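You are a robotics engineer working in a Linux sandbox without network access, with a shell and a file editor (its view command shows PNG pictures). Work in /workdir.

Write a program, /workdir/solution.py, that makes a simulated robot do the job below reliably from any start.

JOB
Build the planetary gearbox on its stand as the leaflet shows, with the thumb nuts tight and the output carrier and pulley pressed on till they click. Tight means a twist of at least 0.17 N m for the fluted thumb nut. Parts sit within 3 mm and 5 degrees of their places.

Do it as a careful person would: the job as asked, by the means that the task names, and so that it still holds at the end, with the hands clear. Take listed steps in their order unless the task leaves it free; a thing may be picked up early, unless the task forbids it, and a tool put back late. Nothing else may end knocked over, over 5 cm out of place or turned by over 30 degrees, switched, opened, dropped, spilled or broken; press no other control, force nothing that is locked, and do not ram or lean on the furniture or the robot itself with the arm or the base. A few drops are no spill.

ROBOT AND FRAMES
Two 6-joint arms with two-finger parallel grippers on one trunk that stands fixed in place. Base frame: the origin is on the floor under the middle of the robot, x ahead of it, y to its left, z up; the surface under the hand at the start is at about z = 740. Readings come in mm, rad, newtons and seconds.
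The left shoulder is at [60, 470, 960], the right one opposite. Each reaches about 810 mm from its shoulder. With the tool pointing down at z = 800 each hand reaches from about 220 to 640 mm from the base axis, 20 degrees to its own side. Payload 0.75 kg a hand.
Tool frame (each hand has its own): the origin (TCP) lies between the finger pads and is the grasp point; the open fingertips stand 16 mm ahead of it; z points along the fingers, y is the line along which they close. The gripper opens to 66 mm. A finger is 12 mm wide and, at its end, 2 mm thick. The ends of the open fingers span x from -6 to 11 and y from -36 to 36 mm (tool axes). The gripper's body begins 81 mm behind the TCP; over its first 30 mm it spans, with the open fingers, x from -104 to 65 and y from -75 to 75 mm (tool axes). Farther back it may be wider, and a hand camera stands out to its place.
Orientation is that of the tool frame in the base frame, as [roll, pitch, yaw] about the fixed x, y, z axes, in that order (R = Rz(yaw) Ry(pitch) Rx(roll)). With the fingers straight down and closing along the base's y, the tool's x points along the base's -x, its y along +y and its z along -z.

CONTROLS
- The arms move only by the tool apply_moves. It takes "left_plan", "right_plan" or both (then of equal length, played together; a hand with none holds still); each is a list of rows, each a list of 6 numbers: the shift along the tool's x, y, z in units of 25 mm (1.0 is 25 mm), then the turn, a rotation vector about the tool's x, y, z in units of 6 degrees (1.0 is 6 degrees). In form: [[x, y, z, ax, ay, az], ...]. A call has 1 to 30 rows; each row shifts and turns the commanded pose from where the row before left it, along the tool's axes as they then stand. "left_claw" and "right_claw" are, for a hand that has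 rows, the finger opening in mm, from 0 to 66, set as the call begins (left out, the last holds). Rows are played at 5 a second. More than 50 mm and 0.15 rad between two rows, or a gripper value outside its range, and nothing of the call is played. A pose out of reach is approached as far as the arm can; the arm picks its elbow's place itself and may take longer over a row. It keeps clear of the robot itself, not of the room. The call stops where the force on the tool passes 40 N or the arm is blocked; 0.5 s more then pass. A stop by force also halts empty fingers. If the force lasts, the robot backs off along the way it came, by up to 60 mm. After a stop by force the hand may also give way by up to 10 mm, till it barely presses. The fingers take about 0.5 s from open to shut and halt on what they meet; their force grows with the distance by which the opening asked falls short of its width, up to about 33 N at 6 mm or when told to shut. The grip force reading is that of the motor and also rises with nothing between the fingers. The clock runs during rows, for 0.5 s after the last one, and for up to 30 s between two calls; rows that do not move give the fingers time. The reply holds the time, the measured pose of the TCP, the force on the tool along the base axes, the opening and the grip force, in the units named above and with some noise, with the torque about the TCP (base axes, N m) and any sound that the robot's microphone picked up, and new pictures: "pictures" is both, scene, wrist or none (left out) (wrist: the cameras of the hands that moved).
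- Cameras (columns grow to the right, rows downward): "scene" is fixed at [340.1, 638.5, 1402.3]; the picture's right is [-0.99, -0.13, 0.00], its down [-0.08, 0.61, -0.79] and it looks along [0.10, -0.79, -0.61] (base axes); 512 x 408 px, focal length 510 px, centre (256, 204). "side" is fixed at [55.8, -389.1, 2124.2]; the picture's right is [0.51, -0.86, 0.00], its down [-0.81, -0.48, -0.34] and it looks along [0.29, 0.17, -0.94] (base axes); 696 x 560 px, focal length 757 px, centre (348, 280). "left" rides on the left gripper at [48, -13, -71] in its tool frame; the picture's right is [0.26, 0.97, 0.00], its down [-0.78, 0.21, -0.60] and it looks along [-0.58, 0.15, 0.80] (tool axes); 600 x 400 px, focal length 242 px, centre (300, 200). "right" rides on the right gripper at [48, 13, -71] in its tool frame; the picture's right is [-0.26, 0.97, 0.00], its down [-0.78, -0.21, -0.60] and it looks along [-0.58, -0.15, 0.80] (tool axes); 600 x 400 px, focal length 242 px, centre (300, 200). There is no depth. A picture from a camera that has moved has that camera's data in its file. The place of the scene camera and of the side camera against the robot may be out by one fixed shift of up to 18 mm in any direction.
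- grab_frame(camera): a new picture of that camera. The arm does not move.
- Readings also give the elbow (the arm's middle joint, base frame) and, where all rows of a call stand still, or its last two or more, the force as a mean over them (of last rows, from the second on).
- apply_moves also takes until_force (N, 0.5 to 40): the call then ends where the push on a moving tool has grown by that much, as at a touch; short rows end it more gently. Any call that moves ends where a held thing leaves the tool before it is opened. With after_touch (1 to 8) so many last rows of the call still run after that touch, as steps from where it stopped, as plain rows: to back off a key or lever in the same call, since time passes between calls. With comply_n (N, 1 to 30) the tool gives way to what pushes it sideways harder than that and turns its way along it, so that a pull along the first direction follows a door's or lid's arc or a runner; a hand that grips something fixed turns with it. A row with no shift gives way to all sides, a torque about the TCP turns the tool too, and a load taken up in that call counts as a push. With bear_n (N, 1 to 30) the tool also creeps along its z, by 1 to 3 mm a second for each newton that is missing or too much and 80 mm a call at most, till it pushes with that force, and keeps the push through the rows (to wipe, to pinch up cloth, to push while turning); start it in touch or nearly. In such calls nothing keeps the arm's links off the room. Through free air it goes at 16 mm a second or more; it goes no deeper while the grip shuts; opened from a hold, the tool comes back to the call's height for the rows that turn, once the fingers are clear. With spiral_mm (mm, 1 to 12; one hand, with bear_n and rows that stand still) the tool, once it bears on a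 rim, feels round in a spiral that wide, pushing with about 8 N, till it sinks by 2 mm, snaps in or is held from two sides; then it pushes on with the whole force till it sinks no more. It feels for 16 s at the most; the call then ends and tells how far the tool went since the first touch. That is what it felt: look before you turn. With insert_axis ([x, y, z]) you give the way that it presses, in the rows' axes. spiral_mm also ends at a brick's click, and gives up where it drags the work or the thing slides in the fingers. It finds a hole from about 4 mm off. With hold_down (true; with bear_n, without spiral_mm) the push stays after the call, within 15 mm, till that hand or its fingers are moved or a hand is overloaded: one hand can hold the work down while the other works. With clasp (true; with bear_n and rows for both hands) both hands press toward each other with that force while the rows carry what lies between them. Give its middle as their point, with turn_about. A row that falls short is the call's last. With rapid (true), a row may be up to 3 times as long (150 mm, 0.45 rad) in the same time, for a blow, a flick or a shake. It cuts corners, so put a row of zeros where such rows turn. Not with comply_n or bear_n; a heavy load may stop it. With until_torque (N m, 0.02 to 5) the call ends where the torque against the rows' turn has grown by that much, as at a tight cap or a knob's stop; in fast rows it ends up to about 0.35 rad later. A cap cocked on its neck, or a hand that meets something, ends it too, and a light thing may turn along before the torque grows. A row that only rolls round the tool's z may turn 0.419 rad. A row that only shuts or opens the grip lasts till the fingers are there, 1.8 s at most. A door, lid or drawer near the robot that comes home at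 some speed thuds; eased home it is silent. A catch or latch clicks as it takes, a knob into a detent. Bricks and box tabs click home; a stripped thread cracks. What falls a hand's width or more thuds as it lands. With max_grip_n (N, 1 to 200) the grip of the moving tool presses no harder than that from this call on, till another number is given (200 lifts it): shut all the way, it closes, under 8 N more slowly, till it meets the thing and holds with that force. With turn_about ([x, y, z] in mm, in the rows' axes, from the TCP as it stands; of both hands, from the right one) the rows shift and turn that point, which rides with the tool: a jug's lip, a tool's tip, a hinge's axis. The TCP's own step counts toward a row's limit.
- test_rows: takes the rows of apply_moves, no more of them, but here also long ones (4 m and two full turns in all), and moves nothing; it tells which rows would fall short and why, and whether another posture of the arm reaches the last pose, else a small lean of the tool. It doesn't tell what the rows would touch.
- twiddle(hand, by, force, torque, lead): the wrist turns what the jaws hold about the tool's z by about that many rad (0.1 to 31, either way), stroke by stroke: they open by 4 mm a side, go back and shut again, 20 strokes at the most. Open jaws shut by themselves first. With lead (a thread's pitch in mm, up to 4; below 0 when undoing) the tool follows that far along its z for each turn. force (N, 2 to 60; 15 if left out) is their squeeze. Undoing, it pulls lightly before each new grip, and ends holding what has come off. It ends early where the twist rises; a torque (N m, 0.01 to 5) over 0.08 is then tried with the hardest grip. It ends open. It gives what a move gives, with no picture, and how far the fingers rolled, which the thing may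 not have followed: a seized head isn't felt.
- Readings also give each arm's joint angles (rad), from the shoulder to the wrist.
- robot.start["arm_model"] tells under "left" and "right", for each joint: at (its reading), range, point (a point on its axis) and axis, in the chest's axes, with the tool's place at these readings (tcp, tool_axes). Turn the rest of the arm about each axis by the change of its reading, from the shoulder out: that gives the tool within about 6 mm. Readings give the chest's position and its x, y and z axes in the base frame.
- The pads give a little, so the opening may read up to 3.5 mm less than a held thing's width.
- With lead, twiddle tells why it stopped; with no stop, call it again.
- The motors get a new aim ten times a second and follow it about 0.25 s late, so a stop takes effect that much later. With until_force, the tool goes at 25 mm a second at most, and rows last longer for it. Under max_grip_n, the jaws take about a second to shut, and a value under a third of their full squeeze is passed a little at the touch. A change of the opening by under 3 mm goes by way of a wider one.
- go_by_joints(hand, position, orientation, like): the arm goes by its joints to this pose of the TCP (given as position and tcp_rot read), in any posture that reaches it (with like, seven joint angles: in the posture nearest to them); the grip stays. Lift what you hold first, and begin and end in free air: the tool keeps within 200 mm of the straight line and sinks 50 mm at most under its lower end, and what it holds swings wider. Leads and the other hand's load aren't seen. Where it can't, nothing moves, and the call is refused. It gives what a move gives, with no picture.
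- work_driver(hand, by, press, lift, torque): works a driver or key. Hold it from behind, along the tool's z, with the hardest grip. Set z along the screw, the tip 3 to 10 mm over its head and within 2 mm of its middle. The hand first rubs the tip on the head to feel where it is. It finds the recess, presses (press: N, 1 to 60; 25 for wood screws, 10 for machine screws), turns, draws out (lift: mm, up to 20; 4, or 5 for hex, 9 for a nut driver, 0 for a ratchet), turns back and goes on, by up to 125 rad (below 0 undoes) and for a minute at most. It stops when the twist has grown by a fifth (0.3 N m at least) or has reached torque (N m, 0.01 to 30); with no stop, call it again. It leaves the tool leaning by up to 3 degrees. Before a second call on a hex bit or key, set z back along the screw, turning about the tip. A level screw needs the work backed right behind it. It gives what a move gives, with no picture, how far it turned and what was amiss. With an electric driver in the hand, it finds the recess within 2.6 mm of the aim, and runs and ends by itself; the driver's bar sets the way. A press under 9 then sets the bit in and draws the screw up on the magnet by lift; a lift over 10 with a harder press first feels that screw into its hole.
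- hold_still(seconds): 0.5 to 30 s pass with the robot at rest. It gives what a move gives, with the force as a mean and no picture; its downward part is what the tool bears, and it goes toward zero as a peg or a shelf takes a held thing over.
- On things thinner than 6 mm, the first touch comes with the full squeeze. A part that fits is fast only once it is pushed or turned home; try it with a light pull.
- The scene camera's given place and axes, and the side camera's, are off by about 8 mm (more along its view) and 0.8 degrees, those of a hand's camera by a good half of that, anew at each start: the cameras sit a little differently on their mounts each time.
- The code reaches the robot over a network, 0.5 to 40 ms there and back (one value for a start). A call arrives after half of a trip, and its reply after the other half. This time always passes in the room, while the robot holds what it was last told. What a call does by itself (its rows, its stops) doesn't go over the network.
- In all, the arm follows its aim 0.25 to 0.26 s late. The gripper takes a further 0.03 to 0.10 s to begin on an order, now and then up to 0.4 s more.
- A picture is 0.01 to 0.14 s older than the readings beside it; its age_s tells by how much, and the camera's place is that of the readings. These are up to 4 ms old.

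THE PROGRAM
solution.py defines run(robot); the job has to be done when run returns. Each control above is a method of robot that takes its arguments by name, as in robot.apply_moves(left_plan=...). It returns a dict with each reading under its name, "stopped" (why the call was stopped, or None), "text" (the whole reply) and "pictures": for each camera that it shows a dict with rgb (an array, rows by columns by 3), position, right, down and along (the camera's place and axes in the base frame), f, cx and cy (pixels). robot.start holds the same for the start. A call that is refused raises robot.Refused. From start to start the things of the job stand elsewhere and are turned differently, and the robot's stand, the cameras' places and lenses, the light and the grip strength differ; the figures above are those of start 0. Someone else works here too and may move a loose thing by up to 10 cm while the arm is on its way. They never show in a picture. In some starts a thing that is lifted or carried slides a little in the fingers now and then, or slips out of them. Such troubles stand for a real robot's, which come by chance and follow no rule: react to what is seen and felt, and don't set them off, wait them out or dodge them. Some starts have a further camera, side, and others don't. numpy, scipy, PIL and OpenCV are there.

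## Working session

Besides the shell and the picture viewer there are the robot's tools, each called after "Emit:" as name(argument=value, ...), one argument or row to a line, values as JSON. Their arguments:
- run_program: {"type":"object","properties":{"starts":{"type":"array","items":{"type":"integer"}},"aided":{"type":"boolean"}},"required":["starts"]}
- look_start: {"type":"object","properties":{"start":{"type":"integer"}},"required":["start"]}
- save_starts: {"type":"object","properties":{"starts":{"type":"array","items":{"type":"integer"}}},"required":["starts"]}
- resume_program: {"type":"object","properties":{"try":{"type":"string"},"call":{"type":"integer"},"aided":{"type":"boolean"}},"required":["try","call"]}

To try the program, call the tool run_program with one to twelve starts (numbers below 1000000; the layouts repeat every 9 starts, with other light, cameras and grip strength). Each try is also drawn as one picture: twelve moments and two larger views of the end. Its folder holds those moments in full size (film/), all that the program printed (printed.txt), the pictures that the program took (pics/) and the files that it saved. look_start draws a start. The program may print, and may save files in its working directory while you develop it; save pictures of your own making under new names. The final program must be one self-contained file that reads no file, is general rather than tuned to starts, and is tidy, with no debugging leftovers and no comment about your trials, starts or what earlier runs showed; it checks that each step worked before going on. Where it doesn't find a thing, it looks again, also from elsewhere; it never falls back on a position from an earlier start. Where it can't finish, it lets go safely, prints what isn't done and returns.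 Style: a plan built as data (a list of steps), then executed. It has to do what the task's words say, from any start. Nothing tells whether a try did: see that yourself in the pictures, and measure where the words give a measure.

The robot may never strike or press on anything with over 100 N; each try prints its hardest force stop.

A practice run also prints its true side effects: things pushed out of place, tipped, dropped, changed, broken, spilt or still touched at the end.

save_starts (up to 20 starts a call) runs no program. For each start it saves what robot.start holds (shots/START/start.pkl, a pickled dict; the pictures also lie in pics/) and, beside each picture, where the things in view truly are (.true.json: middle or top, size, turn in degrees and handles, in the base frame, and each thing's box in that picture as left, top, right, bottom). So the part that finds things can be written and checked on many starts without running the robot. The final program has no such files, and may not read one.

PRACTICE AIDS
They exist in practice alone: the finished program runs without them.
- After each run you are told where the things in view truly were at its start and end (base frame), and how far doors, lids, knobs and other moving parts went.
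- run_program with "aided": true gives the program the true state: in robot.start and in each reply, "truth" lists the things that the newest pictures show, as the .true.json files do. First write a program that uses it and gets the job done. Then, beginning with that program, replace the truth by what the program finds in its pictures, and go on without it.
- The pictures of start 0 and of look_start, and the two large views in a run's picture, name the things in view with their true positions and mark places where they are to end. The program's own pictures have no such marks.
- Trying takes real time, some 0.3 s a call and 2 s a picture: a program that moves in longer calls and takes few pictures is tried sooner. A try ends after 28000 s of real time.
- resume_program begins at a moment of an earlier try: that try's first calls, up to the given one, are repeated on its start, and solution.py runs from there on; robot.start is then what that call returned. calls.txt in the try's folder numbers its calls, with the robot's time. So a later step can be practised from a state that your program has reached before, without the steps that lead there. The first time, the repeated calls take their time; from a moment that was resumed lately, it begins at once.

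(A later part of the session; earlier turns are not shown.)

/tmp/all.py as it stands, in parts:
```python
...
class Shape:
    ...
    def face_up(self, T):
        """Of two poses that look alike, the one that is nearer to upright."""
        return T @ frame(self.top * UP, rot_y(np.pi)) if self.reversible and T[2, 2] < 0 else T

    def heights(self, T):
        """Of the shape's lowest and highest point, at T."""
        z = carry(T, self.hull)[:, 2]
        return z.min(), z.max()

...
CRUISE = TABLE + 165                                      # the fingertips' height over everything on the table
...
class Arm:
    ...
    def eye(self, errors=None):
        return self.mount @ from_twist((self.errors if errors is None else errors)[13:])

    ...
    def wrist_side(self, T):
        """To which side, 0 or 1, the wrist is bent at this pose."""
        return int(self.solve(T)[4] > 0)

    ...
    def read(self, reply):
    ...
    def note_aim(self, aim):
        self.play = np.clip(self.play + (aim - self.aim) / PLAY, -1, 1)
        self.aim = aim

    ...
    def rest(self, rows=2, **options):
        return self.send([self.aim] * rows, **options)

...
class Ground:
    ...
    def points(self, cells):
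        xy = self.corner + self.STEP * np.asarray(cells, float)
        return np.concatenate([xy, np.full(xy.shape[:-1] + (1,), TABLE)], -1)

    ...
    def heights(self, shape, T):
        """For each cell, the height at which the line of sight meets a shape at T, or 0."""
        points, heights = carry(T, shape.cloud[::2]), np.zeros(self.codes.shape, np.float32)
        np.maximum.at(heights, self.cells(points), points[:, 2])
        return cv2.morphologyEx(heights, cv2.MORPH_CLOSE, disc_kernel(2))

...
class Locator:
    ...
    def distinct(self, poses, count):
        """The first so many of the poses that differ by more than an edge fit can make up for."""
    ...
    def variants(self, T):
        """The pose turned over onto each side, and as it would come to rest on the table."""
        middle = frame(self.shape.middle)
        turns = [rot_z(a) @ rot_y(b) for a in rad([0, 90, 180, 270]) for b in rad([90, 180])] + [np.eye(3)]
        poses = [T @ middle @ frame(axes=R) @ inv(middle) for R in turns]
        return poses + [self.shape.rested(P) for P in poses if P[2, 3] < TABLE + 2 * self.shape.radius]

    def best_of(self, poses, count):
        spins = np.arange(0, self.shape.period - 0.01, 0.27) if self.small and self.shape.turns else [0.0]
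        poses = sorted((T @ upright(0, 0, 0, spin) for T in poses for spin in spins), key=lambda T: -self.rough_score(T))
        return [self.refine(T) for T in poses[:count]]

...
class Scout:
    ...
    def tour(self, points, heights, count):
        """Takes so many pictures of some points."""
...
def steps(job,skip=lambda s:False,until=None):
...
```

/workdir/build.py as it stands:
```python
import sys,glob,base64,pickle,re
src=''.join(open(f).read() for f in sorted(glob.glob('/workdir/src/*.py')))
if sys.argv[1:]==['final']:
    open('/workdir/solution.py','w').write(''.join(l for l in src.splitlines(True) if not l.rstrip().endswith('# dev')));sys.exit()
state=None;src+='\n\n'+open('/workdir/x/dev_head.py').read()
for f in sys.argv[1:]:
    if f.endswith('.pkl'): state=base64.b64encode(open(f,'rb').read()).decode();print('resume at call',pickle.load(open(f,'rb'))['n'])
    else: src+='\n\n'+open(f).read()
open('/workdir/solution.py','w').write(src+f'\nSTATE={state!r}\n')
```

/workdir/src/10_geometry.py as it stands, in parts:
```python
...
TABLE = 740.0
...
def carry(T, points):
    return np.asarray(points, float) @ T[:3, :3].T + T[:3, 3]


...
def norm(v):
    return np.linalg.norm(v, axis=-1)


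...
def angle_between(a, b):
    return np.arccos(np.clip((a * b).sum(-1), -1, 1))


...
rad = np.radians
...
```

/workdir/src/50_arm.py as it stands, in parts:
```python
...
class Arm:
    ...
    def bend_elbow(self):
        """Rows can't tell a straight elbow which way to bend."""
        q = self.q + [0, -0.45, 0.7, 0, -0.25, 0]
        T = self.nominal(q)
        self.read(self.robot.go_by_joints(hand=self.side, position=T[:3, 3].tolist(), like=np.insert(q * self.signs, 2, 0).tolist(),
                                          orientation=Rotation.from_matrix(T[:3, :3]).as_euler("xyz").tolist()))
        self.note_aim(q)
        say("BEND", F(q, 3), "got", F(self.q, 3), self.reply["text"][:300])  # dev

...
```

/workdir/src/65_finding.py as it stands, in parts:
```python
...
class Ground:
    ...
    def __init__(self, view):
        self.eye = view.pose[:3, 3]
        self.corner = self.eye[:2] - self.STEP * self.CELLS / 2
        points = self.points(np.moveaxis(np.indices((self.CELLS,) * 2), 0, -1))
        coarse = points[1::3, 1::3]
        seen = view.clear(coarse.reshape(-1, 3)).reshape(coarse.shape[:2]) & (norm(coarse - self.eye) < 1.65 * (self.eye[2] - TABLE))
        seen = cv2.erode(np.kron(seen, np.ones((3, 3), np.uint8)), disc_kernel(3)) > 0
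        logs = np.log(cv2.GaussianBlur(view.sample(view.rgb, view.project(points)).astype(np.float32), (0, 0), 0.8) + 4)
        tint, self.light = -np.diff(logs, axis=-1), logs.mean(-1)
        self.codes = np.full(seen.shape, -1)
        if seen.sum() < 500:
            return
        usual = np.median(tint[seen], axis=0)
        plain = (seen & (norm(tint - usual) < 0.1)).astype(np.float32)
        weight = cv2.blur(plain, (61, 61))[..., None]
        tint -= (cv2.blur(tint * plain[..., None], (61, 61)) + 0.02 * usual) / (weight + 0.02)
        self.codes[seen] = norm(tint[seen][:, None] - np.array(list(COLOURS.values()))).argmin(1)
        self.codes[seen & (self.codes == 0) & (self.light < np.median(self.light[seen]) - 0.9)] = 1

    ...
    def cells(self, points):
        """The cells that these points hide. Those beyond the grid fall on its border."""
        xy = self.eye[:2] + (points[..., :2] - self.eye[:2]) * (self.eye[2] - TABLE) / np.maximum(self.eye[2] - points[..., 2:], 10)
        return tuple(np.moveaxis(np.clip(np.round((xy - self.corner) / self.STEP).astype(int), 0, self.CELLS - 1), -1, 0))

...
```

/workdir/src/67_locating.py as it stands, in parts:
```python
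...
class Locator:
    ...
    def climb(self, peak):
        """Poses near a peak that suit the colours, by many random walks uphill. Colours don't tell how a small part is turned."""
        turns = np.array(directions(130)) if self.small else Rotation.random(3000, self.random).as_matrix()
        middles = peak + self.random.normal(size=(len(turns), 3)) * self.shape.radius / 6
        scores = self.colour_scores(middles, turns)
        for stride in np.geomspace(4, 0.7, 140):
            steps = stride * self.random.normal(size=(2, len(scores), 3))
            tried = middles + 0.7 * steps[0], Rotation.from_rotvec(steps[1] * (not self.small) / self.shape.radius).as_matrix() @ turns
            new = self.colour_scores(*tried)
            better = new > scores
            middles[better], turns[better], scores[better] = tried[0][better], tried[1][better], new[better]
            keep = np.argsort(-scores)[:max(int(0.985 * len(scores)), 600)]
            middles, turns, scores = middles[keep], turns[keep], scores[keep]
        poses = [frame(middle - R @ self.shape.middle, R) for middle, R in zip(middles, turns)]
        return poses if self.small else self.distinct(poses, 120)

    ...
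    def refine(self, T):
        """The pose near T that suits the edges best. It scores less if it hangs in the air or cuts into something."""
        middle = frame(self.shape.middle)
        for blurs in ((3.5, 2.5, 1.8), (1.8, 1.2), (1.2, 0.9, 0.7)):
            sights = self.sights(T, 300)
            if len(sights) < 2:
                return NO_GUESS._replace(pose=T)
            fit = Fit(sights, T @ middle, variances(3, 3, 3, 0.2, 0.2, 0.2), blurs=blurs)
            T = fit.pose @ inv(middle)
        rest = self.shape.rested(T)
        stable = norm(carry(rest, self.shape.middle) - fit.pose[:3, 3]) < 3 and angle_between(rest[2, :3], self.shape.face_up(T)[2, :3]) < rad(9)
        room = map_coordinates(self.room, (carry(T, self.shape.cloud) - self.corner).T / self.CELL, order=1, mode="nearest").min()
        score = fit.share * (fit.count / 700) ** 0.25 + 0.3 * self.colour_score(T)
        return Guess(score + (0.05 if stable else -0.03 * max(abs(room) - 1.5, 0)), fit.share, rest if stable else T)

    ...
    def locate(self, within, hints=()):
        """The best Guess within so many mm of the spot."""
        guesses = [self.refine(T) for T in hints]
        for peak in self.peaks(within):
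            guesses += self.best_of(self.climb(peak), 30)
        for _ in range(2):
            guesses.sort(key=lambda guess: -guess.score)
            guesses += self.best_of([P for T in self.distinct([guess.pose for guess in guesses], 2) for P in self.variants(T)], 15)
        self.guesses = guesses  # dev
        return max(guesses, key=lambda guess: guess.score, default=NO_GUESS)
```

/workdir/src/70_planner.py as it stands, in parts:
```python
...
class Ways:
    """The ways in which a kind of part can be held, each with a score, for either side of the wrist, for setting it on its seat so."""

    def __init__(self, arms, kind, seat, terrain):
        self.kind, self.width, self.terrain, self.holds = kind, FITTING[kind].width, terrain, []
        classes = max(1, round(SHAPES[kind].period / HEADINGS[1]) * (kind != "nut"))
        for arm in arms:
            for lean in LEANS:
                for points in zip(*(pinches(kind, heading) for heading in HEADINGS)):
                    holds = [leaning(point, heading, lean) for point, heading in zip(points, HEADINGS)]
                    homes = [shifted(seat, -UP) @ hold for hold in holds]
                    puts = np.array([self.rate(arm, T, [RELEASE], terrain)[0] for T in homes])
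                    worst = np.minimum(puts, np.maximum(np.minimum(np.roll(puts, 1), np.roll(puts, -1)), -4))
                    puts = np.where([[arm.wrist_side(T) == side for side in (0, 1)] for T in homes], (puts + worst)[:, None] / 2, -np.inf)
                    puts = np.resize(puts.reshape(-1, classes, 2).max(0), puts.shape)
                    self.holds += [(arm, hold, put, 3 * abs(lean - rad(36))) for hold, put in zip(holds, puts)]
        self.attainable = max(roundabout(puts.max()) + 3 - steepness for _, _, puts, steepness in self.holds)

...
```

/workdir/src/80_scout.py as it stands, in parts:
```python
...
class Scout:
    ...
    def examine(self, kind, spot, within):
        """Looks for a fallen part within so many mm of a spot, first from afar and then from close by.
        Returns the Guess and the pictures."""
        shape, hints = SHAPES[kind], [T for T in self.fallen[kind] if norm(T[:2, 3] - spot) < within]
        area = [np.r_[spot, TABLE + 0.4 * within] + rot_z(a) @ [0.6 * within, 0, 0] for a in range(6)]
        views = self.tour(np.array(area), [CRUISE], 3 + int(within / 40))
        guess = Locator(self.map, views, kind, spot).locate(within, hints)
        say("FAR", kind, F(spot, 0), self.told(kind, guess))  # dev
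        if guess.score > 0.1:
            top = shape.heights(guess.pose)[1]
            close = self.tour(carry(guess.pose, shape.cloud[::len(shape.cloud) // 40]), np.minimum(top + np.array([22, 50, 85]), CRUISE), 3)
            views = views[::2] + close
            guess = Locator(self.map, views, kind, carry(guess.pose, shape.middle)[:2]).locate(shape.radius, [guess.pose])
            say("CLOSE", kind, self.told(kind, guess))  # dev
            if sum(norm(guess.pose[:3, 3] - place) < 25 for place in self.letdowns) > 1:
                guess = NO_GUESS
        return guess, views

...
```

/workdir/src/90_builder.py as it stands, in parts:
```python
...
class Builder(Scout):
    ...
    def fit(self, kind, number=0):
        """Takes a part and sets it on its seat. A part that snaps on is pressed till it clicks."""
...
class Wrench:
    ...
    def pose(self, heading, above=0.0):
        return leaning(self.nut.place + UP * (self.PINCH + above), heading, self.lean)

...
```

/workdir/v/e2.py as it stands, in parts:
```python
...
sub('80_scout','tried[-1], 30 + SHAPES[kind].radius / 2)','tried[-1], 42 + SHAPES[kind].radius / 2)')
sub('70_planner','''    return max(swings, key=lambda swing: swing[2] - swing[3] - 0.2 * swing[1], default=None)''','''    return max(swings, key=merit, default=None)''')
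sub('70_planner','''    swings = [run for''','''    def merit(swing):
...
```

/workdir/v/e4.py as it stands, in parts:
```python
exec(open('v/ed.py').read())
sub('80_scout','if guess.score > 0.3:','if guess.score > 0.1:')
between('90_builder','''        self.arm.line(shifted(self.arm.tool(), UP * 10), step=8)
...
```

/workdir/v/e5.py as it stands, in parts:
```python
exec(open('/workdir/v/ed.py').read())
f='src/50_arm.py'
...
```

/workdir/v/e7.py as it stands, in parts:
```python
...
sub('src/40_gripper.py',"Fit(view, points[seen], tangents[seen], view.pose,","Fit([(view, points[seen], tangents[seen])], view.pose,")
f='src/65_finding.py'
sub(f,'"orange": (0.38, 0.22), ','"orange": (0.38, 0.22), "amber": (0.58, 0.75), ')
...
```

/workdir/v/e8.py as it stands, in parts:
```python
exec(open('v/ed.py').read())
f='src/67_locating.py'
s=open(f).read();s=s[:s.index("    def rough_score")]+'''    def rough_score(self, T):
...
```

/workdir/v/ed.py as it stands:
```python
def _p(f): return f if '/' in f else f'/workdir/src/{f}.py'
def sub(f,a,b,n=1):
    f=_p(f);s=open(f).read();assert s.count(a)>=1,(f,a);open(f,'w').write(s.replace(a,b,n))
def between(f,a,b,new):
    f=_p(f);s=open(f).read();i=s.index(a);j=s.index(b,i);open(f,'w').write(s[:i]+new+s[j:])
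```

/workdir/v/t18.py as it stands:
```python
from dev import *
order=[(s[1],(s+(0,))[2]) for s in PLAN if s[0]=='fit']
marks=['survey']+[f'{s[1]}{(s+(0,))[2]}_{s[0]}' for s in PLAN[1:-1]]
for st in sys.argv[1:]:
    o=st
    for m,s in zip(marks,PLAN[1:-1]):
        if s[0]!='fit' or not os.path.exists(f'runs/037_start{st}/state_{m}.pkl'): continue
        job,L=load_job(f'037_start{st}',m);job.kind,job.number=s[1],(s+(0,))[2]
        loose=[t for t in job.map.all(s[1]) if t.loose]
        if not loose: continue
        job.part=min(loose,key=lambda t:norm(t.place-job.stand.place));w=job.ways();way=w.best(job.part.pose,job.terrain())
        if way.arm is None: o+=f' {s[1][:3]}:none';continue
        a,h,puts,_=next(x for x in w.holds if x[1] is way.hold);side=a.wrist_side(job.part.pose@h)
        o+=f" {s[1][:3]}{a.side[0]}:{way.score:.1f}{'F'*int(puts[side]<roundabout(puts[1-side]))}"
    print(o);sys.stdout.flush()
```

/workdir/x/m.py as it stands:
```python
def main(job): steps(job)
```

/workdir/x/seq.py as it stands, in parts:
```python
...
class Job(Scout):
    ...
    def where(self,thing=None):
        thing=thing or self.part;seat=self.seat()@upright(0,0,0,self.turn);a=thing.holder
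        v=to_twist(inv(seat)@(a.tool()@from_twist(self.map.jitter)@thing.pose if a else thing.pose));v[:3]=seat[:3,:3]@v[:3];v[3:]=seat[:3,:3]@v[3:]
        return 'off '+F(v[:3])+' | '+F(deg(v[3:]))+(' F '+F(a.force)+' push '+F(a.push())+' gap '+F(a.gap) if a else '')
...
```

```bash
cd /workdir && python3 - <<'E'
exec(open('/workdir/v/ed.py').read())
between('50_arm',"""        self.read(self.robot.go_by_joints(""","""        self.note_aim(q)""","""        self.read(self.robot.go_by_joints(hand=self.side, position=T[:3, 3].tolist(),
                                          orientation=Rotation.from_matrix(T[:3, :3]).as_euler("xyz").tolist(),
                                          like=np.insert(q * self.signs, 2, 0).tolist()))
""")
sub('65_finding',""".reshape(coarse.shape[:2]) & (norm(coarse - self.eye) < 1.65 * (self.eye[2] - TABLE))
""",""".reshape(coarse.shape[:2])
        seen &= norm(coarse - self.eye) < 1.65 * (self.eye[2] - TABLE)
""")
sub('65_finding',"""        xy = self.eye[:2] + (points[..., :2] - self.eye[:2]) * (self.eye[2] - TABLE) / np.maximum(self.eye[2] - points[..., 2:], 10)
""","""        scale = (self.eye[2] - TABLE) / np.maximum(self.eye[2] - points[..., 2:], 10)
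        xy = self.eye[:2] + (points[..., :2] - self.eye[:2]) * scale
""")
sub('67_locating',"""            tried = middles + 0.7 * steps[0], Rotation.from_rotvec(steps[1] * (not self.small) / self.shape.radius).as_matrix() @ turns
""","""            twists = Rotation.from_rotvec(steps[1] * (not self.small) / self.shape.radius).as_matrix()
            tried = middles + 0.7 * steps[0], twists @ turns
""")
sub('67_locating',"""        stable = norm(carry(rest, self.shape.middle) - fit.pose[:3, 3]) < 3 and angle_between(rest[2, :3], self.shape.face_up(T)[2, :3]) < rad(9)
""","""        stable = (norm(carry(rest, self.shape.middle) - fit.pose[:3, 3]) < 3
                  and angle_between(rest[2, :3], self.shape.face_up(T)[2, :3]) < rad(9))
""")
sub('67_locating',"""            guesses += self.best_of([P for T in self.distinct([guess.pose for guess in guesses], 2) for P in self.variants(T)], 15)
""","""            leading = self.distinct([guess.pose for guess in guesses], 2)
            guesses += self.best_of([P for T in leading for P in self.variants(T)], 15)
""")
sub('70_planner',"each with a score, for either side of the wrist, for setting it on its seat so.","each with scores for setting it on its seat so: one for each\n    side that the wrist may be bent to.")
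sub('70_planner',"""                    puts = np.where([[arm.wrist_side(T) == side for side in (0, 1)] for T in homes], (puts + worst)[:, None] / 2, -np.inf)
""","""                    sides = np.array([arm.wrist_side(T) for T in homes])[:, None] == [0, 1]
                    puts = np.where(sides, (puts + worst)[:, None] / 2, -np.inf)
""")
sub('80_scout',"""            top = shape.heights(guess.pose)[1]
            close = self.tour(carry(guess.pose, shape.cloud[::len(shape.cloud) // 40]), np.minimum(top + np.array([22, 50, 85]), CRUISE), 3)
            views = views[::2] + close
""","""            heights = np.minimum(shape.heights(guess.pose)[1] + np.array([22, 50, 85]), CRUISE)
            views = views[::2] + self.tour(carry(guess.pose, shape.cloud[::len(shape.cloud) // 40]), heights, 3)
""")
E
./py build.py final && python3 v/lint.py; timeout 200 ./py v/t18.py 27; ./py build.py x/m.py
```

```text
once: ['numpy']
undefined: set()
lines 2430 long []
27 motr:11.4 rinl:2.8 carl:12.7 sunr:9.8 plar:10.7 plar:12.0 plar:7.4 plar:10.8 outr:13.8 brir:14.0 nutr:12.7 nutr:13.8 nutr:14.1 bear:12.7 colr:10.5 pulr:12.7
```

Emit:
run_program(
  starts=[100,101,102,103,104,105,106,107,108,109,110,111],
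)

```text
start 100: the program ran to its end; ended at 2329 s after 1504 calls; force stops 0; side effects: none; picture: runs/039_start100/film.png
truly, at the start (base frame, mm): sun gear middle [466.0, -68.0, 749.0], turned -94.0 degrees; bare stepper motor middle [391.0, 6.0, 771.0], turned -89.0 degrees; ring gear housing middle [695.0, 153.0, 751.0], turned -89.0 degrees; pinned planet carrier middle [466.0, 134.0, 755.0], turned -54.0 degrees; bearing bridge middle [657.0, -191.0, 758.0], turned -79.0 degrees; sealed bearing middle [734.0, -298.0, 744.0], turned -114.0 degrees; spacer collar middle [619.0, -384.0, 744.0], turned -124.0 degrees; planet gear middle [470.0, -130.0, 749.0], turned 84.0 degrees; planet gear middle [384.0, -215.0, 749.0], turned 109.0 degrees; planet gear middle [558.0, -133.0, 749.0], turned 38.0 degrees; planet gear middle [527.0, -227.0, 749.0], turned 108.0 degrees; output carrier middle [633.0, -305.0, 765.0], turned -61.0 degrees; belt pulley middle [495.0, -365.0, 748.0], turned -61.0 degrees; fluted thumb nut middle [747.0, -395.0, 748.0], turned -66.0 degrees; fluted thumb nut middle [628.0, -449.0, 748.0], turned -123.0 degrees; fluted thumb nut middle [443.0, -391.0, 748.0], turned -114.0 degrees
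truly, at the end (base frame, mm): sun gear middle [585.0, -40.0, 804.0], turned -91.0 degrees; bare stepper motor middle [585.0, -40.0, 777.0], turned -90.0 degrees; ring gear housing middle [592.0, -40.0, 795.0], turned -90.0 degrees; pinned planet carrier middle [585.0, -40.0, 805.0], turned -91.0 degrees; bearing bridge middle [597.0, -39.0, 823.0], turned -90.0 degrees; sealed bearing middle [585.0, -40.0, 839.0], turned -83.0 degrees; spacer collar middle [585.0, -40.0, 847.0], turned -104.0 degrees; planet gear middle [585.0, -16.0, 804.0], turned 45.0 degrees; planet gear middle [561.0, -39.0, 804.0], turned 137.0 degrees; planet gear middle [609.0, -40.0, 804.0], turned 44.0 degrees; planet gear middle [585.0, -63.0, 804.0], turned 135.0 degrees; output carrier middle [585.0, -40.0, 839.0], turned -1.0 degrees; belt pulley middle [585.0, -40.0, 860.0], turned -50.0 degrees; fluted thumb nut middle [560.0, 4.0, 839.0], turned -51.0 degrees; fluted thumb nut middle [560.0, -83.0, 839.0], turned -78.0 degrees; fluted thumb nut middle [635.0, -40.0, 839.0], turned -130.0 degrees
ALL DONE

start 101: the program ran to its end; ended at 3032 s after 1849 calls; force stops 0; side effects: none; picture: runs/039_start101/film.png
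truly, at the start (base frame, mm): sun gear middle [438.0, -141.0, 749.0], turned -70.0 degrees; bare stepper motor middle [526.0, 107.0, 771.0], turned -113.0 degrees; ring gear housing middle [655.0, 83.0, 751.0], turned -95.0 degrees; pinned planet carrier middle [429.0, 160.0, 755.0], turned -75.0 degrees; bearing bridge middle [688.0, -173.0, 758.0], turned -95.0 degrees; sealed bearing middle [684.0, -326.0, 744.0], turned -104.0 degrees; spacer collar middle [614.0, -384.0, 744.0], turned -105.0 degrees; planet gear middle [397.0, -201.0, 749.0], turned 76.0 degrees; planet gear middle [502.0, -222.0, 749.0], turned 137.0 degrees; planet gear middle [492.0, -123.0, 749.0], turned 47.0 degrees; planet gear middle [603.0, -184.0, 749.0], turned 72.0 degrees; output carrier middle [595.0, -302.0, 765.0], turned -56.0 degrees; belt pulley middle [430.0, -365.0, 748.0], turned -122.0 degrees; fluted thumb nut middle [718.0, -396.0, 748.0], turned -96.0 degrees; fluted thumb nut middle [616.0, -469.0, 748.0], turned -59.0 degrees; fluted thumb nut middle [565.0, -412.0, 748.0], turned -119.0 degrees
truly, at the end (base frame, mm): sun gear middle [585.0, -40.0, 804.0], turned -99.0 degrees; bare stepper motor middle [585.0, -40.0, 777.0], turned -90.0 degrees; ring gear housing middle [592.0, -40.0, 795.0], turned -90.0 degrees; pinned planet carrier middle [585.0, -40.0, 805.0], turned -93.0 degrees; bearing bridge middle [597.0, -40.0, 823.0], turned -90.0 degrees; sealed bearing middle [585.0, -40.0, 839.0], turned -80.0 degrees; spacer collar middle [585.0, -40.0, 847.0], turned -63.0 degrees; planet gear middle [561.0, -39.0, 804.0], turned 78.0 degrees; planet gear middle [584.0, -64.0, 804.0], turned 76.0 degrees; planet gear middle [609.0, -41.0, 804.0],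 turned 18.0 degrees; planet gear middle [586.0, -16.0, 804.0], turned 49.0 degrees; output carrier middle [585.0, -40.0, 839.0], turned -3.0 degrees; belt pulley middle [585.0, -40.0, 860.0], turned -109.0 degrees; fluted thumb nut middle [560.0, 3.0, 839.0], turned -81.0 degrees; fluted thumb nut middle [560.0, -83.0, 839.0], turned -29.0 degrees; fluted thumb nut middle [635.0, -40.0, 839.0], turned -107.0 degrees
ALL DONE

start 102: the program ran to its end; ended at 2376 s after 1580 calls; force stops 0; side effects: none; picture: runs/039_start102/film.png
truly, at the start (base frame, mm): sun gear middle [505.0, -155.0, 749.0], turned -81.0 degrees; bare stepper motor middle [487.0, 75.0, 771.0], turned -92.0 degrees; ring gear housing middle [680.0, 121.0, 751.0], turned -76.0 degrees; pinned planet carrier middle [424.0, 164.0, 755.0], turned -106.0 degrees; bearing bridge middle [684.0, -98.0, 758.0], turned -108.0 degrees; sealed bearing middle [703.0, -248.0, 744.0], turned -57.0 degrees; spacer collar middle [599.0, -416.0, 744.0], turned -52.0 degrees; planet gear middle [383.0, -115.0, 749.0], turned 40.0 degrees; planet gear middle [378.0, -266.0, 749.0], turned 111.0 degrees; planet gear middle [468.0, -73.0, 749.0], turned -7.0 degrees; planet gear middle [473.0, -205.0, 749.0], turned 101.0 degrees; output carrier middle [590.0, -306.0, 765.0], turned -68.0 degrees; belt pulley middle [437.0, -263.0, 748.0], turned -107.0 degrees; fluted thumb nut middle [674.0, -320.0, 748.0], turned -79.0 degrees; fluted thumb nut middle [723.0, -403.0, 748.0], turned -67.0 degrees; fluted thumb nut middle [533.0, -435.0, 748.0], turned -119.0 degrees
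truly, at the end (base frame, mm): sun gear middle [585.0, -40.0, 804.0], turned -83.0 degrees; bare stepper motor middle [585.0, -40.0, 777.0], turned -90.0 degrees; ring gear housing middle [592.0, -40.0, 795.0], turned -90.0 degrees; pinned planet carrier middle [585.0, -40.0, 805.0], turned -179.0 degrees; bearing bridge middle [597.0, -40.0, 823.0], turned -90.0 degrees; sealed bearing middle [585.0, -40.0, 839.0], turned -36.0 degrees; spacer collar middle [585.0, -40.0, 847.0], turned -32.0 degrees; planet gear middle [585.0, -63.0, 804.0], turned 73.0 degrees; planet gear middle [561.0, -40.0, 804.0], turned 131.0 degrees; planet gear middle [609.0, -39.0, 804.0], turned -20.0 degrees; planet gear middle [584.0, -15.0, 804.0], turned 100.0 degrees; output carrier middle [585.0, -40.0, 839.0], turned -89.0 degrees; belt pulley middle [585.0, -40.0, 860.0], turned -162.0 degrees; fluted thumb nut middle [635.0, -40.0, 839.0], turned -94.0 degrees; fluted thumb nut middle [560.0, 3.0, 839.0], turned -40.0 degrees; fluted thumb nut middle [560.0, -83.0, 839.0], turned -23.0 degrees
ALL DONE

start 103: the program ran to its end; ended at 2294 s after 1421 calls; force stops 0; side effects: none; picture: runs/039_start103/film.png
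truly, at the start (base frame, mm): sun gear middle [505.0, -64.0, 749.0], turned -104.0 degrees; bare stepper motor middle [480.0, 69.0, 771.0], turned -103.0 degrees; ring gear housing middle [659.0, 117.0, 751.0], turned -94.0 degrees; pinned planet carrier middle [430.0, 209.0, 755.0], turned -92.0 degrees; bearing bridge middle [658.0, -197.0, 758.0], turned -96.0 degrees; sealed bearing middle [696.0, -285.0, 744.0], turned -91.0 degrees; spacer collar middle [589.0, -415.0, 744.0], turned -75.0 degrees; planet gear middle [444.0, -208.0, 749.0], turned 103.0 degrees; planet gear middle [483.0, -315.0, 749.0], turned 122.0 degrees; planet gear middle [498.0, -175.0, 749.0], turned 32.0 degrees; planet gear middle [441.0, -128.0, 749.0], turned 100.0 degrees; output carrier middle [585.0, -305.0, 765.0], turned -60.0 degrees; belt pulley middle [418.0, -347.0, 748.0], turned -111.0 degrees; fluted thumb nut middle [715.0, -377.0, 748.0], turned -79.0 degrees; fluted thumb nut middle [598.0, -468.0, 748.0], turned -84.0 degrees; fluted thumb nut middle [467.0, -428.0, 748.0], turned -69.0 degrees
truly, at the end (base frame, mm): sun gear middle [586.0, -40.0, 804.0], turned -120.0 degrees; bare stepper motor middle [585.0, -40.0, 777.0], turned -180.0 degrees; ring gear housing middle [592.0, -40.0, 795.0], turned -90.0 degrees; pinned planet carrier middle [585.0, -40.0, 805.0], turned -179.0 degrees; bearing bridge middle [597.0, -40.0, 823.0], turned -90.0 degrees; sealed bearing middle [585.0, -40.0, 839.0], turned -76.0 degrees; spacer collar middle [585.0, -40.0, 847.0], turned -62.0 degrees; planet gear middle [586.0, -63.0, 804.0], turned 76.0 degrees; planet gear middle [562.0, -40.0, 804.0], turned 138.0 degrees; planet gear middle [609.0, -39.0, 804.0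], turned 45.0 degrees; planet gear middle [585.0, -16.0, 804.0], turned 79.0 degrees; output carrier middle [585.0, -40.0, 839.0], turned 1.0 degrees; belt pulley middle [585.0, -40.0, 860.0], turned -95.0 degrees; fluted thumb nut middle [635.0, -40.0, 839.0], turned -88.0 degrees; fluted thumb nut middle [560.0, -83.0, 839.0], turned -78.0 degrees; fluted thumb nut middle [560.0, 3.0, 839.0], turned -19.0 degrees
ALL DONE

start 104: the program ran to its end; ended at 2800 s after 1680 calls; force stops 0; side effects: none; picture: runs/039_start104/film.png
truly, at the start (base frame, mm): sun gear middle [501.0, -97.0, 749.0], turned -72.0 degrees; bare stepper motor middle [444.0, 21.0, 771.0], turned -74.0 degrees; ring gear housing middle [654.0, 131.0, 751.0], turned -105.0 degrees; pinned planet carrier middle [519.0, 227.0, 755.0], turned -92.0 degrees; bearing bridge middle [686.0, -221.0, 758.0], turned -100.0 degrees; sealed bearing middle [661.0, -320.0, 744.0], turned -79.0 degrees; spacer collar middle [498.0, -313.0, 744.0], turned -68.0 degrees; planet gear middle [448.0, -152.0, 749.0], turned 94.0 degrees; planet gear middle [504.0, -259.0, 749.0], turned 102.0 degrees; planet gear middle [504.0, -160.0, 749.0], turned 55.0 degrees; planet gear middle [587.0, -192.0, 749.0], turned 42.0 degrees; output carrier middle [585.0, -305.0, 765.0], turned -60.0 degrees; belt pulley middle [446.0, -273.0, 748.0], turned -55.0 degrees; fluted thumb nut middle [699.0, -382.0, 748.0], turned -63.0 degrees; fluted thumb nut middle [510.0, -397.0, 748.0], turned -126.0 degrees; fluted thumb nut middle [455.0, -382.0, 748.0], turned -51.0 degrees
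truly, at the end (base frame, mm): sun gear middle [585.0, -40.0, 804.0], turned -59.0 degrees; bare stepper motor middle [585.0, -40.0, 777.0], turned -90.0 degrees; ring gear housing middle [591.0, -40.0, 795.0], turned -90.0 degrees; pinned planet carrier middle [585.0, -40.0, 805.0], turned 179.0 degrees; bearing bridge middle [598.0, -40.0, 823.0], turned -90.0 degrees; sealed bearing middle [585.0, -40.0, 839.0], turned -54.0 degrees; spacer collar middle [585.0, -40.0, 847.0], turned -59.0 degrees; planet gear middle [585.0, -64.0, 804.0], turned 71.0 degrees; planet gear middle [562.0, -40.0, 804.0], turned 132.0 degrees; planet gear middle [609.0, -40.0, 804.0], turned 45.0 degrees; planet gear middle [585.0, -16.0, 804.0], turned 46.0 degrees; output carrier middle [585.0, -40.0, 839.0], turned -91.0 degrees; belt pulley middle [585.0, -40.0, 860.0], turned -51.0 degrees; fluted thumb nut middle [635.0, -40.0, 839.0], turned -25.0 degrees; fluted thumb nut middle [560.0, 3.0, 839.0], turned -172.0 degrees; fluted thumb nut middle [560.0, -83.0, 839.0], turned 21.0 degrees
ALL DONE

start 105: the program ran to its end; ended at 3129 s after 1763 calls; force stops 0; side effects: none; picture: runs/039_start105/film.png
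truly, at the start (base frame, mm): sun gear middle [507.0, -106.0, 749.0], turned -104.0 degrees; bare stepper motor middle [463.0, 24.0, 771.0], turned -116.0 degrees; ring gear housing middle [689.0, 139.0, 751.0], turned -103.0 degrees; pinned planet carrier middle [455.0, 138.0, 755.0], turned -66.0 degrees; bearing bridge middle [675.0, -137.0, 758.0], turned -114.0 degrees; sealed bearing middle [704.0, -294.0, 744.0], turned -60.0 degrees; spacer collar middle [497.0, -250.0, 744.0], turned -55.0 degrees; planet gear middle [435.0, -223.0, 749.0], turned 85.0 degrees; planet gear middle [481.0, -296.0, 749.0], turned 166.0 degrees; planet gear middle [558.0, -169.0, 749.0], turned 29.0 degrees; planet gear middle [452.0, -134.0, 749.0], turned 103.0 degrees; output carrier middle [585.0, -305.0, 765.0], turned -60.0 degrees; belt pulley middle [408.0, -292.0, 748.0], turned -56.0 degrees; fluted thumb nut middle [758.0, -291.0, 748.0], turned -109.0 degrees; fluted thumb nut middle [671.0, -362.0, 748.0], turned -84.0 degrees; fluted thumb nut middle [572.0, -390.0, 748.0], turned -60.0 degrees
truly, at the end (base frame, mm): sun gear middle [585.0, -39.0, 804.0], turned -95.0 degrees; bare stepper motor middle [585.0, -39.0, 777.0], turned -90.0 degrees; ring gear housing middle [592.0, -39.0, 795.0], turned -90.0 degrees; pinned planet carrier middle [585.0, -39.0, 805.0], turned -91.0 degrees; bearing bridge middle [597.0, -39.0, 823.0], turned -90.0 degrees; sealed bearing middle [585.0, -39.0, 839.0], turned -37.0 degrees; spacer collar middle [585.0, -39.0, 847.0], turned -59.0 degrees; planet gear middle [584.0, -63.0, 804.0], turned 45.0 degrees; planet gear middle [561.0, -38.0, 804.0], turned 166.0 degrees; planet gear middle [609.0, -40.0, 804.0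], turned 45.0 degrees; planet gear middle [585.0, -15.0, 804.0], turned 76.0 degrees; output carrier middle [585.0, -39.0, 839.0], turned -1.0 degrees; belt pulley middle [585.0, -39.0, 860.0], turned -57.0 degrees; fluted thumb nut middle [635.0, -40.0, 839.0], turned -91.0 degrees; fluted thumb nut middle [560.0, 4.0, 839.0], turned -60.0 degrees; fluted thumb nut middle [560.0, -83.0, 839.0], turned 22.0 degrees
ALL DONE

start 106: the program ran to its end; ended at 2524 s after 1540 calls; force stops 0; side effects: none; picture: runs/039_start106/film.png
truly, at the start (base frame, mm): sun gear middle [441.0, -136.0, 749.0], turned -93.0 degrees; bare stepper motor middle [411.0, -2.0, 771.0], turned -62.0 degrees; ring gear housing middle [657.0, 91.0, 751.0], turned -85.0 degrees; pinned planet carrier middle [499.0, 187.0, 755.0], turned -101.0 degrees; bearing bridge middle [679.0, -167.0, 758.0], turned -113.0 degrees; sealed bearing middle [708.0, -278.0, 744.0], turned -63.0 degrees; spacer collar middle [599.0, -412.0, 744.0], turned -96.0 degrees; planet gear middle [471.0, -212.0, 749.0], turned 80.0 degrees; planet gear middle [469.0, -284.0, 749.0], turned 158.0 degrees; planet gear middle [482.0, -64.0, 749.0], turned -15.0 degrees; planet gear middle [586.0, -163.0, 749.0], turned 103.0 degrees; output carrier middle [579.0, -299.0, 765.0], turned -88.0 degrees; belt pulley middle [467.0, -370.0, 748.0], turned -109.0 degrees; fluted thumb nut middle [737.0, -401.0, 748.0], turned -117.0 degrees; fluted thumb nut middle [657.0, -384.0, 748.0], turned -110.0 degrees; fluted thumb nut middle [560.0, -394.0, 748.0], turned -100.0 degrees
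truly, at the end (base frame, mm): sun gear middle [585.0, -40.0, 804.0], turned -92.0 degrees; bare stepper motor middle [585.0, -40.0, 777.0], turned -90.0 degrees; ring gear housing middle [592.0, -40.0, 795.0], turned -90.0 degrees; pinned planet carrier middle [586.0, -39.0, 805.0], turned -180.0 degrees; bearing bridge middle [598.0, -39.0, 823.0], turned -90.0 degrees; sealed bearing middle [586.0, -39.0, 839.0], turned -41.0 degrees; spacer collar middle [586.0, -39.0, 847.0], turned -75.0 degrees; planet gear middle [586.0, -63.0, 804.0], turned 47.0 degrees; planet gear middle [562.0, -40.0, 804.0], turned -160.0 degrees; planet gear middle [610.0, -40.0, 804.0], turned -46.0 degrees; planet gear middle [585.0, -16.0, 804.0], turned 107.0 degrees; output carrier middle [586.0, -39.0, 839.0], turned -90.0 degrees; belt pulley middle [586.0, -39.0, 860.0], turned -100.0 degrees; fluted thumb nut middle [560.0, -83.0, 839.0], turned -107.0 degrees; fluted thumb nut middle [635.0, -40.0, 839.0], turned -118.0 degrees; fluted thumb nut middle [560.0, 3.0, 839.0], turned -18.0 degrees
ALL DONE

start 107: the program ran to its end; ended at 2305 s after 1518 calls; force stops 0; side effects: none; picture: runs/039_start107/film.png
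truly, at the start (base frame, mm): sun gear middle [466.0, -82.0, 749.0], turned -116.0 degrees; bare stepper motor middle [436.0, 21.0, 771.0], turned -110.0 degrees; ring gear housing middle [630.0, 78.0, 751.0], turned -88.0 degrees; pinned planet carrier middle [561.0, 208.0, 755.0], turned -43.0 degrees; bearing bridge middle [674.0, -162.0, 758.0], turned -100.0 degrees; sealed bearing middle [685.0, -329.0, 744.0], turned -63.0 degrees; spacer collar middle [514.0, -340.0, 744.0], turned -117.0 degrees; planet gear middle [404.0, -187.0, 749.0], turned 40.0 degrees; planet gear middle [441.0, -251.0, 749.0], turned 113.0 degrees; planet gear middle [544.0, -118.0, 749.0], turned 22.0 degrees; planet gear middle [477.0, -153.0, 749.0], turned 88.0 degrees; output carrier middle [597.0, -301.0, 765.0], turned -53.0 degrees; belt pulley middle [416.0, -311.0, 748.0], turned -114.0 degrees; fluted thumb nut middle [700.0, -259.0, 748.0], turned -64.0 degrees; fluted thumb nut middle [743.0, -353.0, 748.0], turned -86.0 degrees; fluted thumb nut middle [475.0, -411.0, 748.0], turned -106.0 degrees
truly, at the end (base frame, mm): sun gear middle [585.0, -40.0, 804.0], turned -117.0 degrees; bare stepper motor middle [585.0, -40.0, 777.0], turned -90.0 degrees; ring gear housing middle [592.0, -41.0, 795.0], turned -90.0 degrees; pinned planet carrier middle [585.0, -40.0, 805.0], turned -90.0 degrees; bearing bridge middle [597.0, -40.0, 823.0], turned -90.0 degrees; sealed bearing middle [585.0, -40.0, 839.0], turned -50.0 degrees; spacer collar middle [585.0, -40.0, 847.0], turned -116.0 degrees; planet gear middle [585.0, -64.0, 804.0], turned -20.0 degrees; planet gear middle [561.0, -40.0, 804.0], turned -168.0 degrees; planet gear middle [609.0, -40.0, 804.0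], turned 42.0 degrees; planet gear middle [585.0, -17.0, 804.0], turned 75.0 degrees; output carrier middle [585.0, -40.0, 839.0], turned 0.0 degrees; belt pulley middle [585.0, -40.0, 860.0], turned -88.0 degrees; fluted thumb nut middle [635.0, -40.0, 839.0], turned -68.0 degrees; fluted thumb nut middle [560.0, 3.0, 839.0], turned -75.0 degrees; fluted thumb nut middle [560.0, -83.0, 839.0], turned -112.0 degrees
ALL DONE

start 108: the program ran to its end; ended at 2115 s after 1225 calls; force stops 0; side effects: none; picture: runs/039_start108/film.png
truly, at the start (base frame, mm): sun gear middle [351.0, -125.0, 749.0], turned -113.0 degrees; bare stepper motor middle [408.0, -50.0, 771.0], turned -55.0 degrees; ring gear housing middle [639.0, 43.0, 751.0], turned -88.0 degrees; pinned planet carrier middle [616.0, 197.0, 755.0], turned -69.0 degrees; bearing bridge middle [654.0, -227.0, 758.0], turned -88.0 degrees; sealed bearing middle [575.0, -262.0, 744.0], turned -115.0 degrees; spacer collar middle [474.0, -424.0, 744.0], turned -96.0 degrees; planet gear middle [453.0, -200.0, 749.0], turned 68.0 degrees; planet gear middle [440.0, -275.0, 749.0], turned 150.0 degrees; planet gear middle [450.0, -138.0, 749.0], turned 18.0 degrees; planet gear middle [548.0, -204.0, 749.0], turned 87.0 degrees; output carrier middle [557.0, -354.0, 765.0], turned -91.0 degrees; belt pulley middle [342.0, -339.0, 748.0], turned -108.0 degrees; fluted thumb nut middle [633.0, -425.0, 748.0], turned -78.0 degrees; fluted thumb nut middle [706.0, -447.0, 748.0], turned -114.0 degrees; fluted thumb nut middle [435.0, -505.0, 748.0], turned -64.0 degrees
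truly, at the end (base frame, mm): sun gear middle [535.0, -90.0, 804.0], turned -121.0 degrees; bare stepper motor middle [535.0, -90.0, 777.0], turned -90.0 degrees; ring gear housing middle [541.0, -91.0, 795.0], turned -90.0 degrees; pinned planet carrier middle [535.0, -90.0, 805.0], turned -90.0 degrees; bearing bridge middle [548.0, -89.0, 823.0], turned -90.0 degrees; sealed bearing middle [535.0, -90.0, 839.0], turned -100.0 degrees; spacer collar middle [535.0, -90.0, 847.0], turned 7.0 degrees; planet gear middle [535.0, -114.0, 804.0], turned 45.0 degrees; planet gear middle [511.0, -90.0, 804.0], turned 166.0 degrees; planet gear middle [559.0, -90.0, 804.0], turned 15.0 degrees; planet gear middle [535.0, -66.0, 804.0], turned 76.0 degrees; output carrier middle [535.0, -90.0, 839.0], turned -90.0 degrees; belt pulley middle [535.0, -90.0, 860.0], turned -113.0 degrees; fluted thumb nut middle [585.0, -90.0, 839.0], turned -68.0 degrees; fluted thumb nut middle [510.0, -47.0, 839.0], turned -64.0 degrees; fluted thumb nut middle [510.0, -133.0, 839.0], turned 19.0 degrees
ALL DONE

start 109: the program ran to its end; ended at 2294 s after 1458 calls; force stops 0; side effects: none; picture: runs/039_start109/film.png
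truly, at the start (base frame, mm): sun gear middle [466.0, -68.0, 749.0], turned -94.0 degrees; bare stepper motor middle [391.0, 6.0, 771.0], turned -89.0 degrees; ring gear housing middle [695.0, 153.0, 751.0], turned -89.0 degrees; pinned planet carrier middle [466.0, 134.0, 755.0], turned -54.0 degrees; bearing bridge middle [657.0, -192.0, 758.0], turned -79.0 degrees; sealed bearing middle [733.0, -299.0, 744.0], turned -114.0 degrees; spacer collar middle [619.0, -384.0, 744.0], turned -124.0 degrees; planet gear middle [470.0, -131.0, 749.0], turned 84.0 degrees; planet gear middle [384.0, -215.0, 749.0], turned 109.0 degrees; planet gear middle [558.0, -133.0, 749.0], turned 38.0 degrees; planet gear middle [527.0, -227.0, 749.0], turned 108.0 degrees; output carrier middle [633.0, -305.0, 765.0], turned -61.0 degrees; belt pulley middle [494.0, -365.0, 748.0], turned -61.0 degrees; fluted thumb nut middle [747.0, -395.0, 748.0], turned -66.0 degrees; fluted thumb nut middle [628.0, -449.0, 748.0], turned -123.0 degrees; fluted thumb nut middle [443.0, -391.0, 748.0], turned -114.0 degrees
truly, at the end (base frame, mm): sun gear middle [585.0, -40.0, 804.0], turned -95.0 degrees; bare stepper motor middle [585.0, -40.0, 777.0], turned -90.0 degrees; ring gear housing middle [592.0, -41.0, 795.0], turned -90.0 degrees; pinned planet carrier middle [586.0, -40.0, 805.0], turned -92.0 degrees; bearing bridge middle [598.0, -41.0, 823.0], turned -90.0 degrees; sealed bearing middle [586.0, -40.0, 839.0], turned -84.0 degrees; spacer collar middle [586.0, -40.0, 847.0], turned -111.0 degrees; planet gear middle [586.0, -16.0, 804.0], turned 45.0 degrees; planet gear middle [562.0, -40.0, 804.0], turned 105.0 degrees; planet gear middle [610.0, -41.0, 804.0],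 turned 15.0 degrees; planet gear middle [585.0, -64.0, 804.0], turned 78.0 degrees; output carrier middle [586.0, -40.0, 839.0], turned -2.0 degrees; belt pulley middle [586.0, -40.0, 860.0], turned -48.0 degrees; fluted thumb nut middle [560.0, 3.0, 839.0], turned -58.0 degrees; fluted thumb nut middle [560.0, -83.0, 839.0], turned -75.0 degrees; fluted thumb nut middle [635.0, -40.0, 839.0], turned -111.0 degrees
ALL DONE

start 110: the program ran to its end; ended at 2613 s after 1621 calls; force stops 0; side effects: none; picture: runs/039_start110/film.png
truly, at the start (base frame, mm): sun gear middle [438.0, -141.0, 749.0], turned -70.0 degrees; bare stepper motor middle [526.0, 107.0, 771.0], turned -113.0 degrees; ring gear housing middle [655.0, 83.0, 751.0], turned -95.0 degrees; pinned planet carrier middle [429.0, 160.0, 755.0], turned -75.0 degrees; bearing bridge middle [688.0, -173.0, 758.0], turned -95.0 degrees; sealed bearing middle [684.0, -326.0, 744.0], turned -104.0 degrees; spacer collar middle [614.0, -384.0, 744.0], turned -105.0 degrees; planet gear middle [397.0, -201.0, 749.0], turned 76.0 degrees; planet gear middle [502.0, -222.0, 749.0], turned 137.0 degrees; planet gear middle [492.0, -123.0, 749.0], turned 47.0 degrees; planet gear middle [603.0, -184.0, 749.0], turned 72.0 degrees; output carrier middle [595.0, -302.0, 765.0], turned -56.0 degrees; belt pulley middle [430.0, -365.0, 748.0], turned -122.0 degrees; fluted thumb nut middle [718.0, -396.0, 748.0], turned -96.0 degrees; fluted thumb nut middle [616.0, -469.0, 748.0], turned -59.0 degrees; fluted thumb nut middle [565.0, -412.0, 748.0], turned -119.0 degrees
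truly, at the end (base frame, mm): sun gear middle [585.0, -40.0, 804.0], turned -63.0 degrees; bare stepper motor middle [585.0, -40.0, 777.0], turned -90.0 degrees; ring gear housing middle [592.0, -40.0, 795.0], turned -90.0 degrees; pinned planet carrier middle [585.0, -40.0, 805.0], turned -91.0 degrees; bearing bridge middle [597.0, -40.0, 823.0], turned -90.0 degrees; sealed bearing middle [585.0, -40.0, 839.0], turned -82.0 degrees; spacer collar middle [585.0, -39.0, 847.0], turned -91.0 degrees; planet gear middle [561.0, -39.0, 804.0], turned 75.0 degrees; planet gear middle [585.0, -63.0, 804.0], turned 107.0 degrees; planet gear middle [609.0, -40.0, 804.0], turned 16.0 degrees; planet gear middle [585.0, -16.0, 804.0], turned 74.0 degrees; output carrier middle [585.0, -40.0, 839.0], turned -1.0 degrees; belt pulley middle [585.0, -40.0, 860.0], turned -97.0 degrees; fluted thumb nut middle [560.0, 3.0, 839.0], turned -86.0 degrees; fluted thumb nut middle [560.0, -83.0, 839.0], turned -22.0 degrees; fluted thumb nut middle [635.0, -40.0, 839.0], turned -128.0 degrees
ALL DONE

start 111: the program ran to its end; ended at 2867 s after 1747 calls; force stops 0; side effects: none; picture: runs/039_start111/film.png
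truly, at the start (base frame, mm): sun gear middle [505.0, -155.0, 749.0], turned -81.0 degrees; bare stepper motor middle [487.0, 75.0, 771.0], turned -92.0 degrees; ring gear housing middle [680.0, 121.0, 751.0], turned -76.0 degrees; pinned planet carrier middle [424.0, 165.0, 755.0], turned -106.0 degrees; bearing bridge middle [684.0, -98.0, 758.0], turned -108.0 degrees; sealed bearing middle [703.0, -248.0, 744.0], turned -57.0 degrees; spacer collar middle [600.0, -416.0, 744.0], turned -52.0 degrees; planet gear middle [383.0, -115.0, 749.0], turned 40.0 degrees; planet gear middle [379.0, -266.0, 749.0], turned 111.0 degrees; planet gear middle [468.0, -73.0, 749.0], turned -7.0 degrees; planet gear middle [473.0, -205.0, 749.0], turned 101.0 degrees; output carrier middle [590.0, -305.0, 765.0], turned -68.0 degrees; belt pulley middle [437.0, -263.0, 748.0], turned -107.0 degrees; fluted thumb nut middle [674.0, -320.0, 748.0], turned -79.0 degrees; fluted thumb nut middle [723.0, -402.0, 748.0], turned -67.0 degrees; fluted thumb nut middle [533.0, -434.0, 748.0], turned -119.0 degrees
truly, at the end (base frame, mm): sun gear middle [585.0, -40.0, 804.0], turned -86.0 degrees; bare stepper motor middle [585.0, -40.0, 777.0], turned -90.0 degrees; ring gear housing middle [592.0, -40.0, 795.0], turned -90.0 degrees; pinned planet carrier middle [585.0, -40.0, 805.0], turned -180.0 degrees; bearing bridge middle [597.0, -40.0, 823.0], turned -90.0 degrees; sealed bearing middle [585.0, -40.0, 839.0], turned -37.0 degrees; spacer collar middle [585.0, -40.0, 847.0], turned -34.0 degrees; planet gear middle [585.0, -64.0, 804.0], turned 73.0 degrees; planet gear middle [561.0, -40.0, 804.0], turned 102.0 degrees; planet gear middle [609.0, -39.0, 804.0],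 turned 14.0 degrees; planet gear middle [585.0, -16.0, 804.0], turned 75.0 degrees; output carrier middle [585.0, -40.0, 839.0], turned -90.0 degrees; belt pulley middle [585.0, -40.0, 860.0], turned -113.0 degrees; fluted thumb nut middle [635.0, -40.0, 839.0], turned -93.0 degrees; fluted thumb nut middle [560.0, 4.0, 839.0], turned -75.0 degrees; fluted thumb nut middle [560.0, -83.0, 839.0], turned -49.0 degrees
ALL DONE
```

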